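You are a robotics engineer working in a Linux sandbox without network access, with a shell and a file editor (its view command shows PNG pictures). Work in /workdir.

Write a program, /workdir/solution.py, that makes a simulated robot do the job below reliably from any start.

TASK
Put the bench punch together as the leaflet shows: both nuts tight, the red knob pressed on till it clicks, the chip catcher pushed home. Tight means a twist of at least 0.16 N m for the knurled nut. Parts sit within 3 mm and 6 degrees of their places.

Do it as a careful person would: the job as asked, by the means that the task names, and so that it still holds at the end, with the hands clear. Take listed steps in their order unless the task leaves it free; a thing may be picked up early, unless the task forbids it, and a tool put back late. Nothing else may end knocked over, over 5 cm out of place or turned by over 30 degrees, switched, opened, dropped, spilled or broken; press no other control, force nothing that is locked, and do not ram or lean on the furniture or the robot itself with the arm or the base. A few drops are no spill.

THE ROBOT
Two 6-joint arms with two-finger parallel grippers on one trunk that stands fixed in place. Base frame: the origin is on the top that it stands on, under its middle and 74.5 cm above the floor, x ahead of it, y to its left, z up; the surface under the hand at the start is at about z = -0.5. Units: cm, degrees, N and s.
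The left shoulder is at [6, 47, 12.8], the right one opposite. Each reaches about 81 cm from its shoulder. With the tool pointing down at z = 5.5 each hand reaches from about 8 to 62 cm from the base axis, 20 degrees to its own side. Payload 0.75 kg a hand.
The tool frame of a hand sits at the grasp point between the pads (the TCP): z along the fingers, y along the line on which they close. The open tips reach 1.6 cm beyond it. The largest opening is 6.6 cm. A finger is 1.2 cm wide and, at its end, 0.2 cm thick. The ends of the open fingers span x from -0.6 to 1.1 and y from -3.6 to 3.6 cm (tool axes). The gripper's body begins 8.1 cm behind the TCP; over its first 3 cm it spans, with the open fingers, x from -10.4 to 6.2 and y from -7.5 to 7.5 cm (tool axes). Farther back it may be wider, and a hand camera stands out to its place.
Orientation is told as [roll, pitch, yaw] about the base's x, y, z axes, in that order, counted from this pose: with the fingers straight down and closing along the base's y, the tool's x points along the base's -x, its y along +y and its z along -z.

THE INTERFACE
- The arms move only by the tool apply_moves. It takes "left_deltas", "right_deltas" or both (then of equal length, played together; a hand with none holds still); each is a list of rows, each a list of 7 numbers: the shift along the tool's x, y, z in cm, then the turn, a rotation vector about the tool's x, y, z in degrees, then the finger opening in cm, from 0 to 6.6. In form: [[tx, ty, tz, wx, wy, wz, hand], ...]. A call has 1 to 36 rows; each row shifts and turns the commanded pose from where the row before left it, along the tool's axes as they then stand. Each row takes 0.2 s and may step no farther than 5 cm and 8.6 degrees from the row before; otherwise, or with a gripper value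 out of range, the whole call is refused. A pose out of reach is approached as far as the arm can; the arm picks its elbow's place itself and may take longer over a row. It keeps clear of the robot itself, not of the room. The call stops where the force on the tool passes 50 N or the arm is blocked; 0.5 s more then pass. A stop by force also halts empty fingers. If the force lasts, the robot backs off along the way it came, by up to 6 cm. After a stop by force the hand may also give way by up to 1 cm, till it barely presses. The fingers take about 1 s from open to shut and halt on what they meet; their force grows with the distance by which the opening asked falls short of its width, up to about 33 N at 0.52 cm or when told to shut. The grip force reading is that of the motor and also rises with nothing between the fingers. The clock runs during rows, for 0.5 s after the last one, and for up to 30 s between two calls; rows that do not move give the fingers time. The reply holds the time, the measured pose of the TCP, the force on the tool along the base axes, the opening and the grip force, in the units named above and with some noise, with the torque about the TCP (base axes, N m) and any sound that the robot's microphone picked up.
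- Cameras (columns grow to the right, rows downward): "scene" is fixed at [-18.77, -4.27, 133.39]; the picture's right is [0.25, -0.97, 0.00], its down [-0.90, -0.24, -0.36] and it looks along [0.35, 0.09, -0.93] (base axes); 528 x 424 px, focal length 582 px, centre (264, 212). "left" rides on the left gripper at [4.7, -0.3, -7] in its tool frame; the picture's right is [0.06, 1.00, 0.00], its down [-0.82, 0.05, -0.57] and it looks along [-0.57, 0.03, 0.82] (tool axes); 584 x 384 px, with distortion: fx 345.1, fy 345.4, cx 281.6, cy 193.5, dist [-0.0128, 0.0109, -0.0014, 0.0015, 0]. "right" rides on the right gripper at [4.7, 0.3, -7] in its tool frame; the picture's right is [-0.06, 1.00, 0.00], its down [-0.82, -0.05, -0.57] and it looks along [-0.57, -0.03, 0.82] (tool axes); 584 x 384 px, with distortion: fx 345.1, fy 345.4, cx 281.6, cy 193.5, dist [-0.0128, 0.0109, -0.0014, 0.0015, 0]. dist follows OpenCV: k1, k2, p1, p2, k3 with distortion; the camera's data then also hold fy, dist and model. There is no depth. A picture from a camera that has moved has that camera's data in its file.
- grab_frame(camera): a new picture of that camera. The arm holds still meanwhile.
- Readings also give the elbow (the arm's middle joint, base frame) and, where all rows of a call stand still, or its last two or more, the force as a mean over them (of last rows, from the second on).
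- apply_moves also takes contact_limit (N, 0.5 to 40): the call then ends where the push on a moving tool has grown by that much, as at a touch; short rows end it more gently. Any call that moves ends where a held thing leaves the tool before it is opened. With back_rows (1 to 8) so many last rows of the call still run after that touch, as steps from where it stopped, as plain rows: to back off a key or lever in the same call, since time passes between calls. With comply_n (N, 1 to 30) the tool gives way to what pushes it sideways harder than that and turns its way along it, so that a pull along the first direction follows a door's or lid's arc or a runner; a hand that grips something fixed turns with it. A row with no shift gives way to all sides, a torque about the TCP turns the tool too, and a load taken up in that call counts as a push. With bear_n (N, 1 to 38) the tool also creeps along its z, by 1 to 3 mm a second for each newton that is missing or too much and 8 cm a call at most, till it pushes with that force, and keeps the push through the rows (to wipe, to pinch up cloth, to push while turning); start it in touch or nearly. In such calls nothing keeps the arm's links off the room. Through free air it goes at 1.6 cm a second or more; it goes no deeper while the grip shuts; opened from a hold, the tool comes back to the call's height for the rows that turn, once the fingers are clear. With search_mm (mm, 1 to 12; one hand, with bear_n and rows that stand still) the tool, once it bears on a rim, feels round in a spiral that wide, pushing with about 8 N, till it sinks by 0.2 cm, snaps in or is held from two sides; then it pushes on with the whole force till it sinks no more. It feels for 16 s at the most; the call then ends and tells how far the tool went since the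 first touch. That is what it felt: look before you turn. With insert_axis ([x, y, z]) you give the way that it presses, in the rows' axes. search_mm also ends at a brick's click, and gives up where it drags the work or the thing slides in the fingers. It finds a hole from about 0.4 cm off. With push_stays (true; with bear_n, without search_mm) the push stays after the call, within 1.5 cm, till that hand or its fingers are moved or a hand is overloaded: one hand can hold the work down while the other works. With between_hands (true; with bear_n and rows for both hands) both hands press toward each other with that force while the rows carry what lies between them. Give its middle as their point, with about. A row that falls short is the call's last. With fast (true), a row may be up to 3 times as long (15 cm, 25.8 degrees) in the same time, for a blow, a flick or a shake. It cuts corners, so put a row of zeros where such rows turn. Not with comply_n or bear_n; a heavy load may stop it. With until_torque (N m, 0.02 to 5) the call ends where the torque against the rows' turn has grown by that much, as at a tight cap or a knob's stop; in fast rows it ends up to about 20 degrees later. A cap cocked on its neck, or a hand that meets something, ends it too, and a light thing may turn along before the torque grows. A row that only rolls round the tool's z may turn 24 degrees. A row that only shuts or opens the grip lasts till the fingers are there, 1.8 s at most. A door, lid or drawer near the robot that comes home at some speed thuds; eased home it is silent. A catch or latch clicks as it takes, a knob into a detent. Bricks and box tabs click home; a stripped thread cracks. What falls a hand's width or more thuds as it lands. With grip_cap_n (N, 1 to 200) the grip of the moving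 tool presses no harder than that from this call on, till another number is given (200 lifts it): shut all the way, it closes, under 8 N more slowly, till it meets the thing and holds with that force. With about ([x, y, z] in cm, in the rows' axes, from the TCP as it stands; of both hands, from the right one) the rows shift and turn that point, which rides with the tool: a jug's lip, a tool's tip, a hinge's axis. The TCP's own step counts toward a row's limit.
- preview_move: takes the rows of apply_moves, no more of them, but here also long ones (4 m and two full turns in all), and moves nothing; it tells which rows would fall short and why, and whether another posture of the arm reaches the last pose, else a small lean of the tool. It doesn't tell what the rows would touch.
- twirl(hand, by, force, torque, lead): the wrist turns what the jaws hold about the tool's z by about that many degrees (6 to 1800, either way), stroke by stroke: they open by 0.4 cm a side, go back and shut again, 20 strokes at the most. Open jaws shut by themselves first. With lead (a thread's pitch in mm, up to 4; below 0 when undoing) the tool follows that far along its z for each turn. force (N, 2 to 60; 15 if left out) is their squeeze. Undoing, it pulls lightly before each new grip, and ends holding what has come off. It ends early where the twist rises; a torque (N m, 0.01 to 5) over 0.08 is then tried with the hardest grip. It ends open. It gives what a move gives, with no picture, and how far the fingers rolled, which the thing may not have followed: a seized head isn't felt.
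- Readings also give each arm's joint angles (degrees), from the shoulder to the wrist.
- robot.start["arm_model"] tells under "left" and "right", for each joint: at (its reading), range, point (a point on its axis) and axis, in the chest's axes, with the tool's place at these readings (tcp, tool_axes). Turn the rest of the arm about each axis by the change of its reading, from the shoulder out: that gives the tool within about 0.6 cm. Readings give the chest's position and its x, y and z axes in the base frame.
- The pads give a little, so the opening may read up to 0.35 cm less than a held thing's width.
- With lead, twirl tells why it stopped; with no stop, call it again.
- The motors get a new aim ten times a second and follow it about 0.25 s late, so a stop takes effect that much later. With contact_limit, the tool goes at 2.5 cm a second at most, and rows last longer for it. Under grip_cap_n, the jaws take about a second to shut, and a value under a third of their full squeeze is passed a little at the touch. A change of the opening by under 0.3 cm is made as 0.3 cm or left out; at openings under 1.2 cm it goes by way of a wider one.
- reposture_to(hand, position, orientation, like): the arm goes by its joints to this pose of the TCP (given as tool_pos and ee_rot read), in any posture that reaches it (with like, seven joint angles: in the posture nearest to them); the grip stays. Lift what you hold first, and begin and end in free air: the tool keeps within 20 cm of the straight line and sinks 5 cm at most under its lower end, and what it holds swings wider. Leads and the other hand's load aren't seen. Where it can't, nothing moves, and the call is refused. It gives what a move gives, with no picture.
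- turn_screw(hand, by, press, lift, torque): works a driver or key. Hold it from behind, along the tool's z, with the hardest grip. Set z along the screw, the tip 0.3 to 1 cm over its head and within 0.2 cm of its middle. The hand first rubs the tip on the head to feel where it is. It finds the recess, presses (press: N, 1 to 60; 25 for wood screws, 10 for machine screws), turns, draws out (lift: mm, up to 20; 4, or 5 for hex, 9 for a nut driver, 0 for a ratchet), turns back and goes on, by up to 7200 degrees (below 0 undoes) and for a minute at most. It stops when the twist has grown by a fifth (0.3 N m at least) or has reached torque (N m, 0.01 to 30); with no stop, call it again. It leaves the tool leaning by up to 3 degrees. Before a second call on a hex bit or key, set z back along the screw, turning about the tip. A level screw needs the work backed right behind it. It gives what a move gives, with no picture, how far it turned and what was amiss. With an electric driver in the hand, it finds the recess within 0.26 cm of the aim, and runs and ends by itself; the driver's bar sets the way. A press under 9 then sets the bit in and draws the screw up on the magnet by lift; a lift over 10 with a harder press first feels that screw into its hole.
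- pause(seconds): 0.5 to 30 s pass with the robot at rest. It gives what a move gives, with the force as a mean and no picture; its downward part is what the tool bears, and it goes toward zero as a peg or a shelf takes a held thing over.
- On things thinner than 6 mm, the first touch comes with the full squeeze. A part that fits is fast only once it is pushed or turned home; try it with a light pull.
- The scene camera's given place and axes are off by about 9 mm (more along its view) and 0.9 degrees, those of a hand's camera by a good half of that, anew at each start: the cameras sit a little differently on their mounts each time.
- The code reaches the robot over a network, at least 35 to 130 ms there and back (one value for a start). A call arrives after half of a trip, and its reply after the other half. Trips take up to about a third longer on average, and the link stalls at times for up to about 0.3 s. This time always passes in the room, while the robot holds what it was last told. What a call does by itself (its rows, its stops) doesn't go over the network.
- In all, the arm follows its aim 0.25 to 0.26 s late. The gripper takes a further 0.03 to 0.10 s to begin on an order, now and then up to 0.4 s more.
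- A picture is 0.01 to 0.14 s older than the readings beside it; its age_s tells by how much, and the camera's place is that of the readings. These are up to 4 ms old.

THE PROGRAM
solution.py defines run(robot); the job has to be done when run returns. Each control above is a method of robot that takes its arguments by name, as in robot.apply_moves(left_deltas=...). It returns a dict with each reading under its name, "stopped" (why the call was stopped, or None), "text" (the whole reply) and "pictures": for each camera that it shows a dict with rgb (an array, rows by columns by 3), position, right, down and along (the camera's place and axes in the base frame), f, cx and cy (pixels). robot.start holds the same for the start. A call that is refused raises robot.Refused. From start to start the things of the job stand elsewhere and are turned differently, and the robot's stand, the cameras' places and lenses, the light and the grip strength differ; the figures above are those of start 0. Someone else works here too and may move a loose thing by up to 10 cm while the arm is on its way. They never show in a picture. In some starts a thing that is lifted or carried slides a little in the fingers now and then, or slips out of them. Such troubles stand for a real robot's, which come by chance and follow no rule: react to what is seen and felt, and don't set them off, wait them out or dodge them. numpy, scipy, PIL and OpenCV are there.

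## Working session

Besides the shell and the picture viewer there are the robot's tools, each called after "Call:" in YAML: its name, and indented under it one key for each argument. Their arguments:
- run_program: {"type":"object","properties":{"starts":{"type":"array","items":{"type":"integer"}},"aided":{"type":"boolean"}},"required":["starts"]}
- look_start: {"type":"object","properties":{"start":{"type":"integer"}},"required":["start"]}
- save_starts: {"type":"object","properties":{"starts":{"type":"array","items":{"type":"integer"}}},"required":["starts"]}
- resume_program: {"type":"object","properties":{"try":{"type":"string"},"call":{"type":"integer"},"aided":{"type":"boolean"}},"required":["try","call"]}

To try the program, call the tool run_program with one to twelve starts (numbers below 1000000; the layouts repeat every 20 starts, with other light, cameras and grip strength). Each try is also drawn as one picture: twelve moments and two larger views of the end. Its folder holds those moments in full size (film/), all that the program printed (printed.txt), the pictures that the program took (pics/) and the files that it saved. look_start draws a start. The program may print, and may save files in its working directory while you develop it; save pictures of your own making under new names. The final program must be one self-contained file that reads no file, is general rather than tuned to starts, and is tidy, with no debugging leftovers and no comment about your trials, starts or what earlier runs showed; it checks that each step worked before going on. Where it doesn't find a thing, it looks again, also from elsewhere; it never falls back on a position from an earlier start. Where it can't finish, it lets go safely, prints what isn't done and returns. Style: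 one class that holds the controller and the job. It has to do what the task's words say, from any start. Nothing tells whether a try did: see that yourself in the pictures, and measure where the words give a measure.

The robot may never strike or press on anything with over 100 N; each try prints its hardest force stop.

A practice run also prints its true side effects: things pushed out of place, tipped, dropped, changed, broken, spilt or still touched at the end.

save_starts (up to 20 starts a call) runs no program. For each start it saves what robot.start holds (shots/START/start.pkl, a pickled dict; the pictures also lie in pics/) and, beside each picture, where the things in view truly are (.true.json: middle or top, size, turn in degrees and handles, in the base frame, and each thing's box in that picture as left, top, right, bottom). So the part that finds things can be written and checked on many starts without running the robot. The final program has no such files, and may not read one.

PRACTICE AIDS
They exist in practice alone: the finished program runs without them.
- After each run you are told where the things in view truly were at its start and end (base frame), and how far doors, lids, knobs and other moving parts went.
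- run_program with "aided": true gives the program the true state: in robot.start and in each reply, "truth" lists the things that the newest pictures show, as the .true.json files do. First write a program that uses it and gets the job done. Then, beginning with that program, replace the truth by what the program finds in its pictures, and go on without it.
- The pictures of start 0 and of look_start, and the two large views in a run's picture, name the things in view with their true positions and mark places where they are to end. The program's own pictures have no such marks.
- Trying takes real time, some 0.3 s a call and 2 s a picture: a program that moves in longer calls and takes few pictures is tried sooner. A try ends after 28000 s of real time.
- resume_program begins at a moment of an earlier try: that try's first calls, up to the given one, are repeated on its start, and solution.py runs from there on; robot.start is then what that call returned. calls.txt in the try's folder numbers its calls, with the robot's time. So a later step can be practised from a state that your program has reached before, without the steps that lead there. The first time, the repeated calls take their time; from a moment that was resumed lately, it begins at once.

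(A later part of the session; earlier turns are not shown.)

View /workdir/tmp/all_211.png

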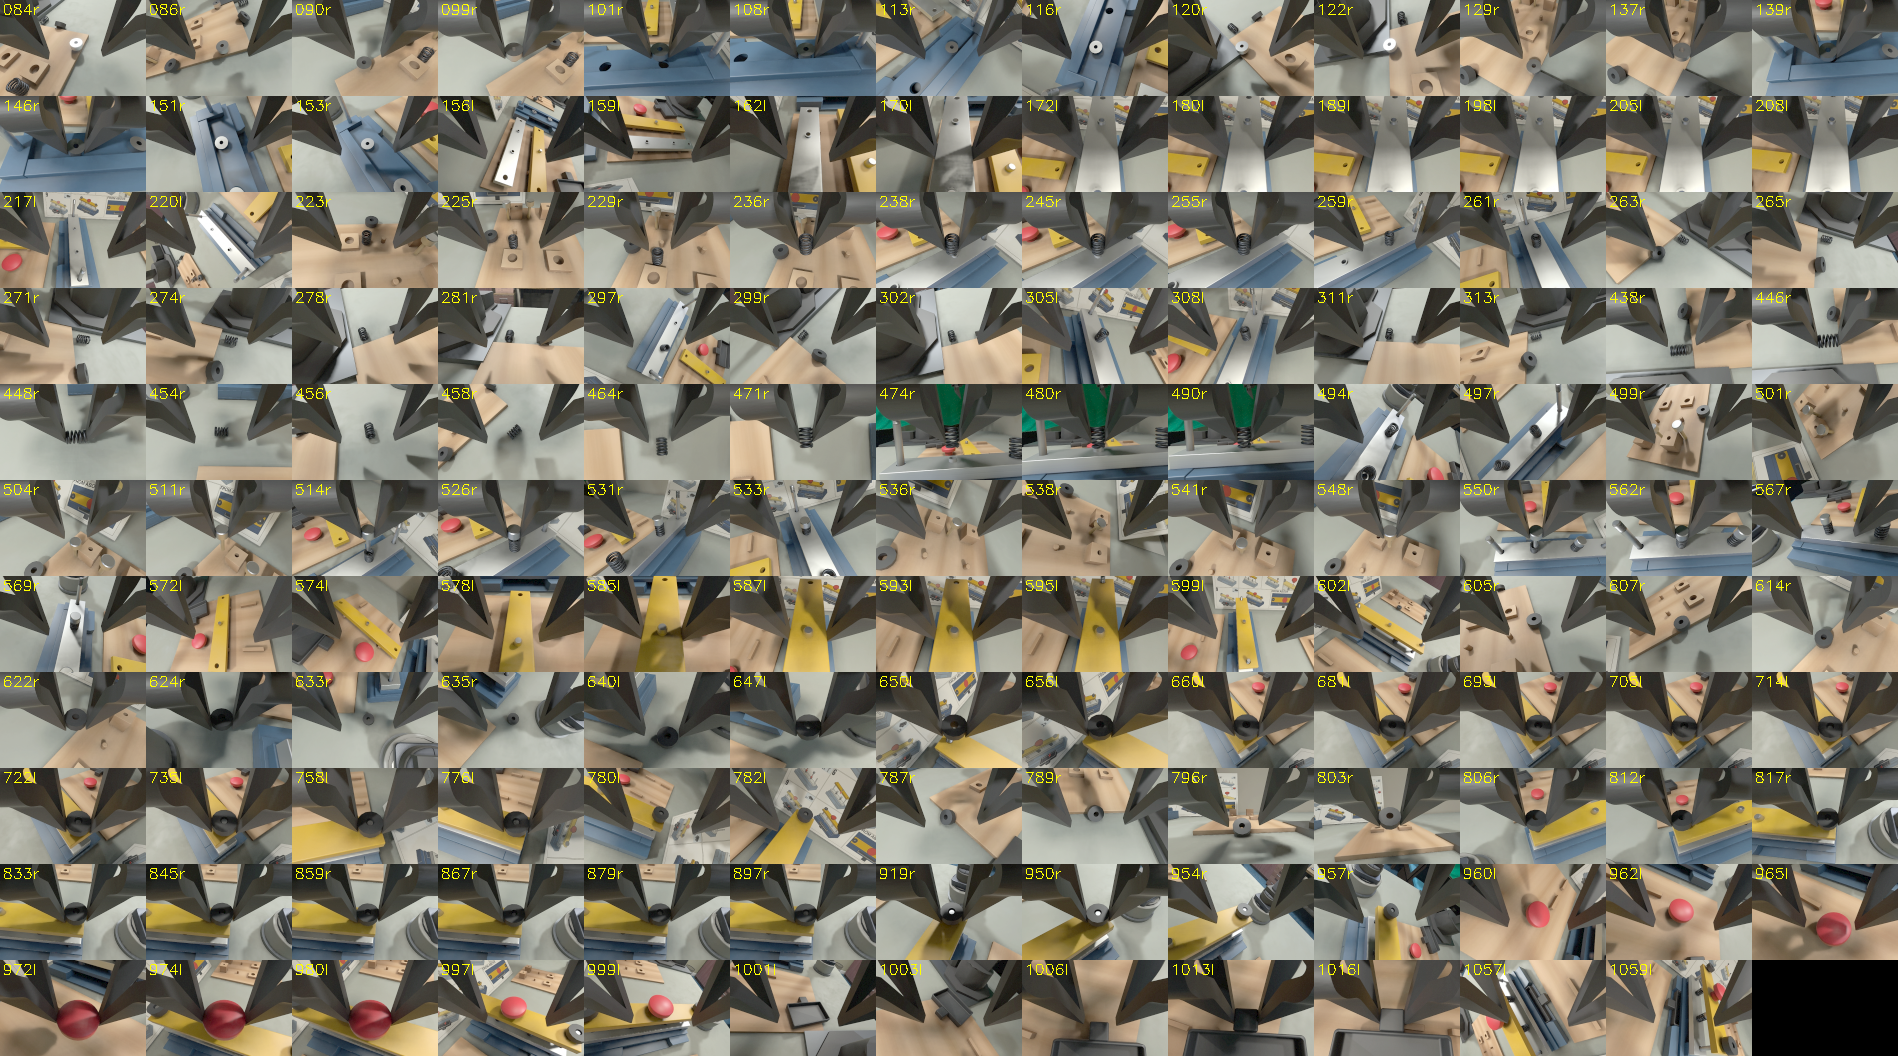

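View /workdir/tmp/all_215.png

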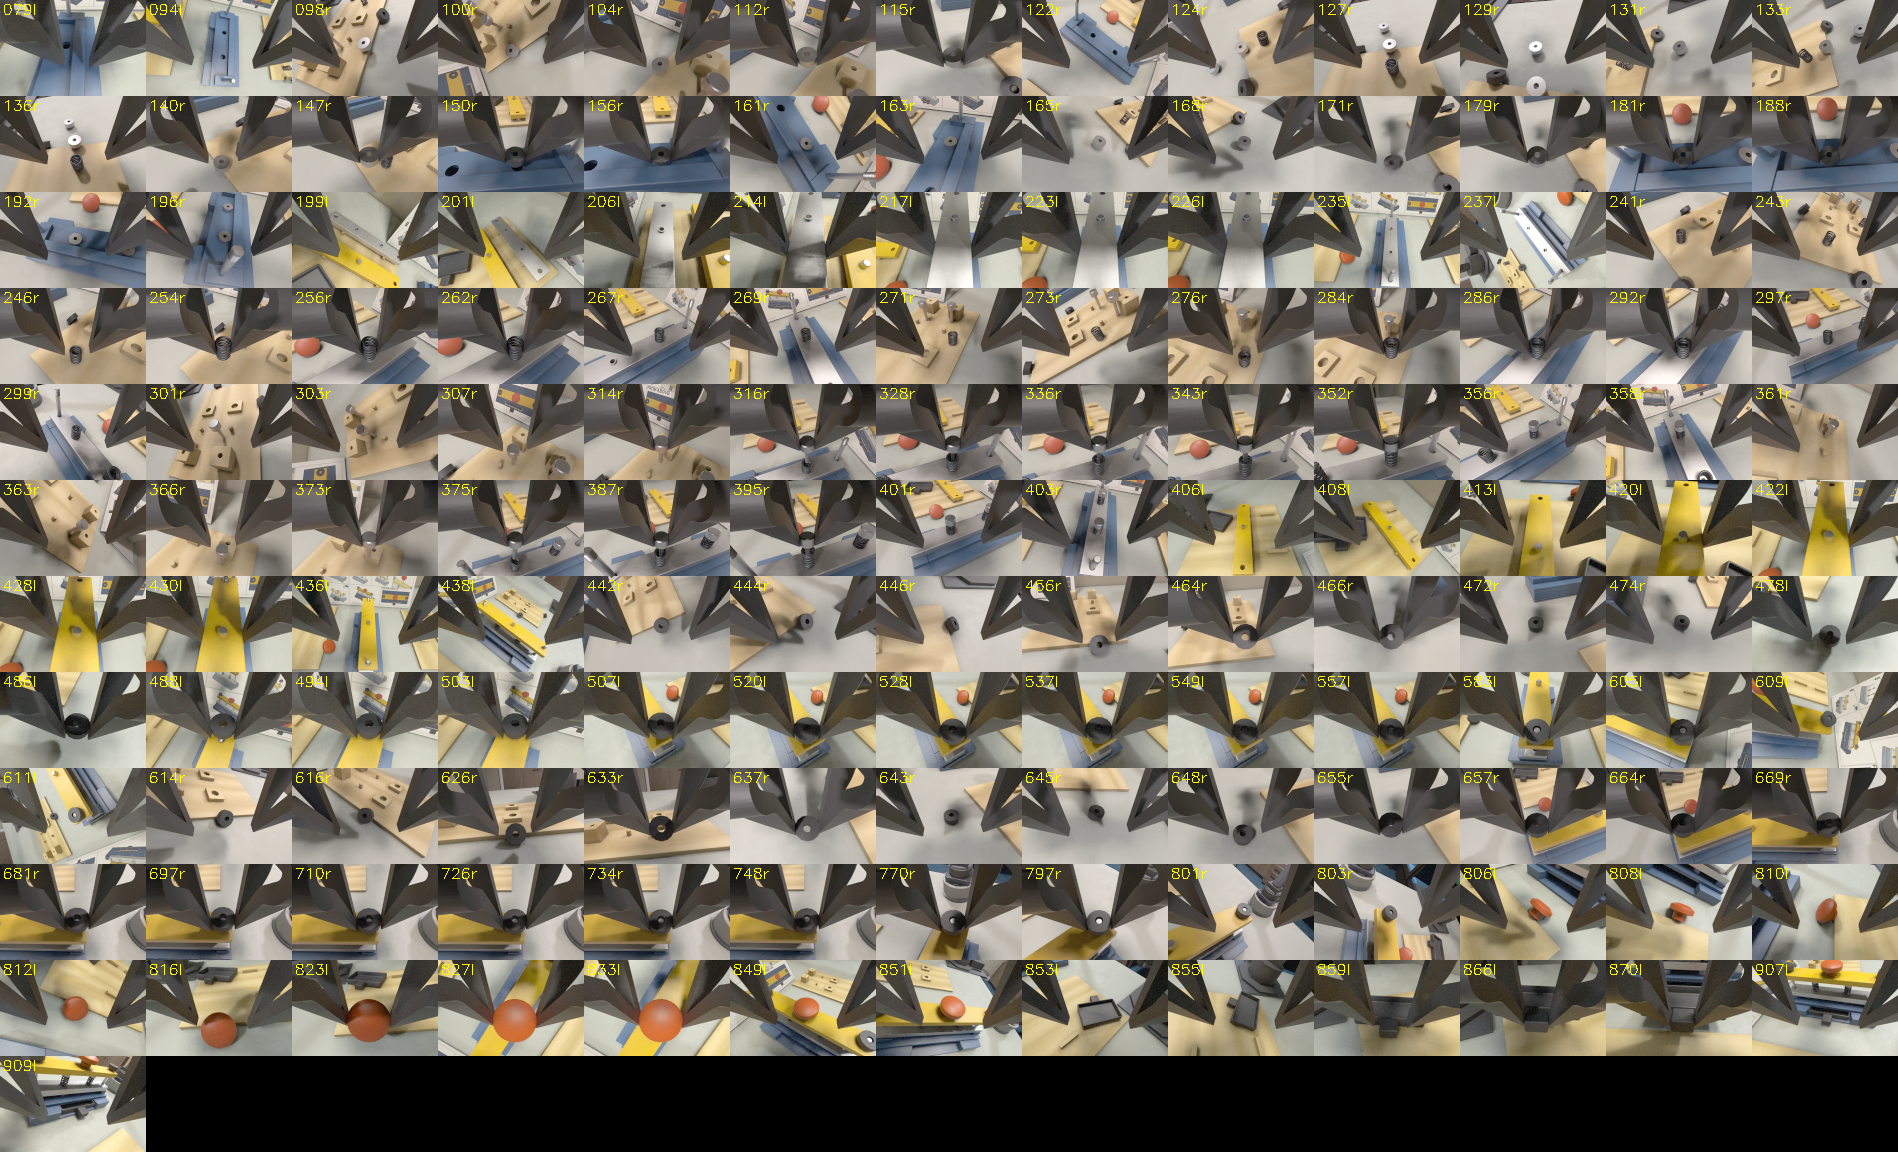

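View /workdir/tmp/all_224.png

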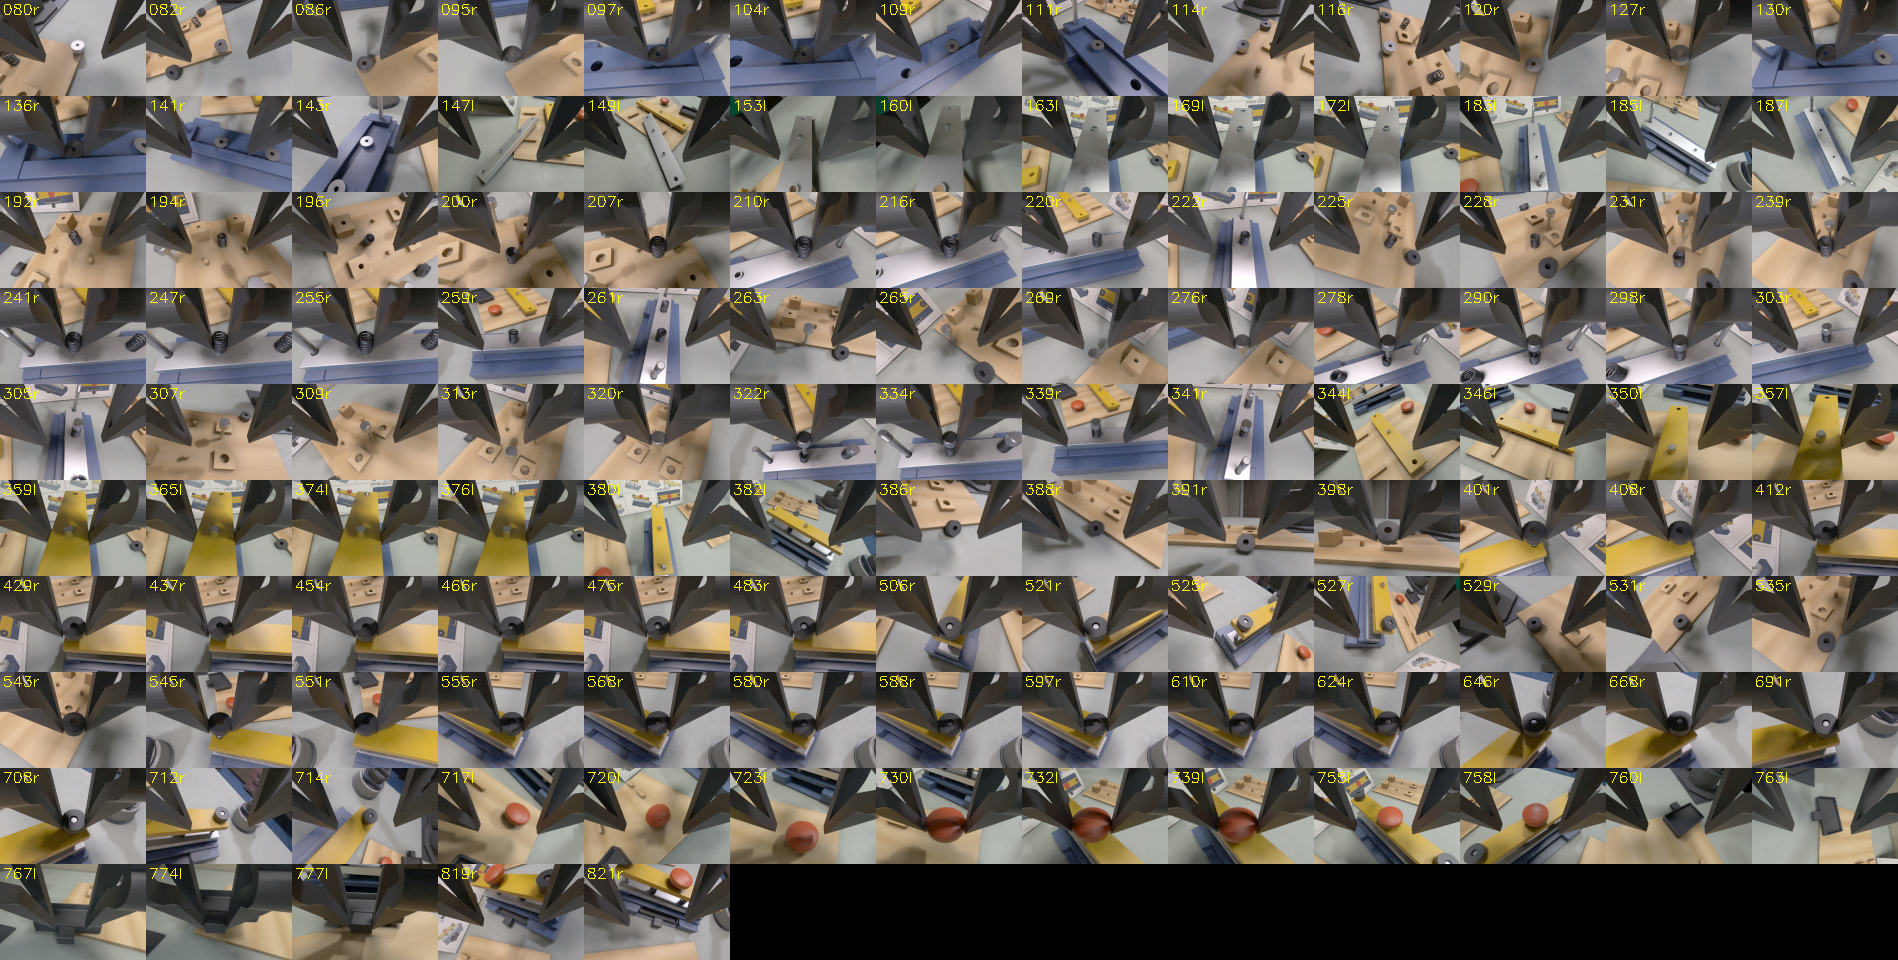

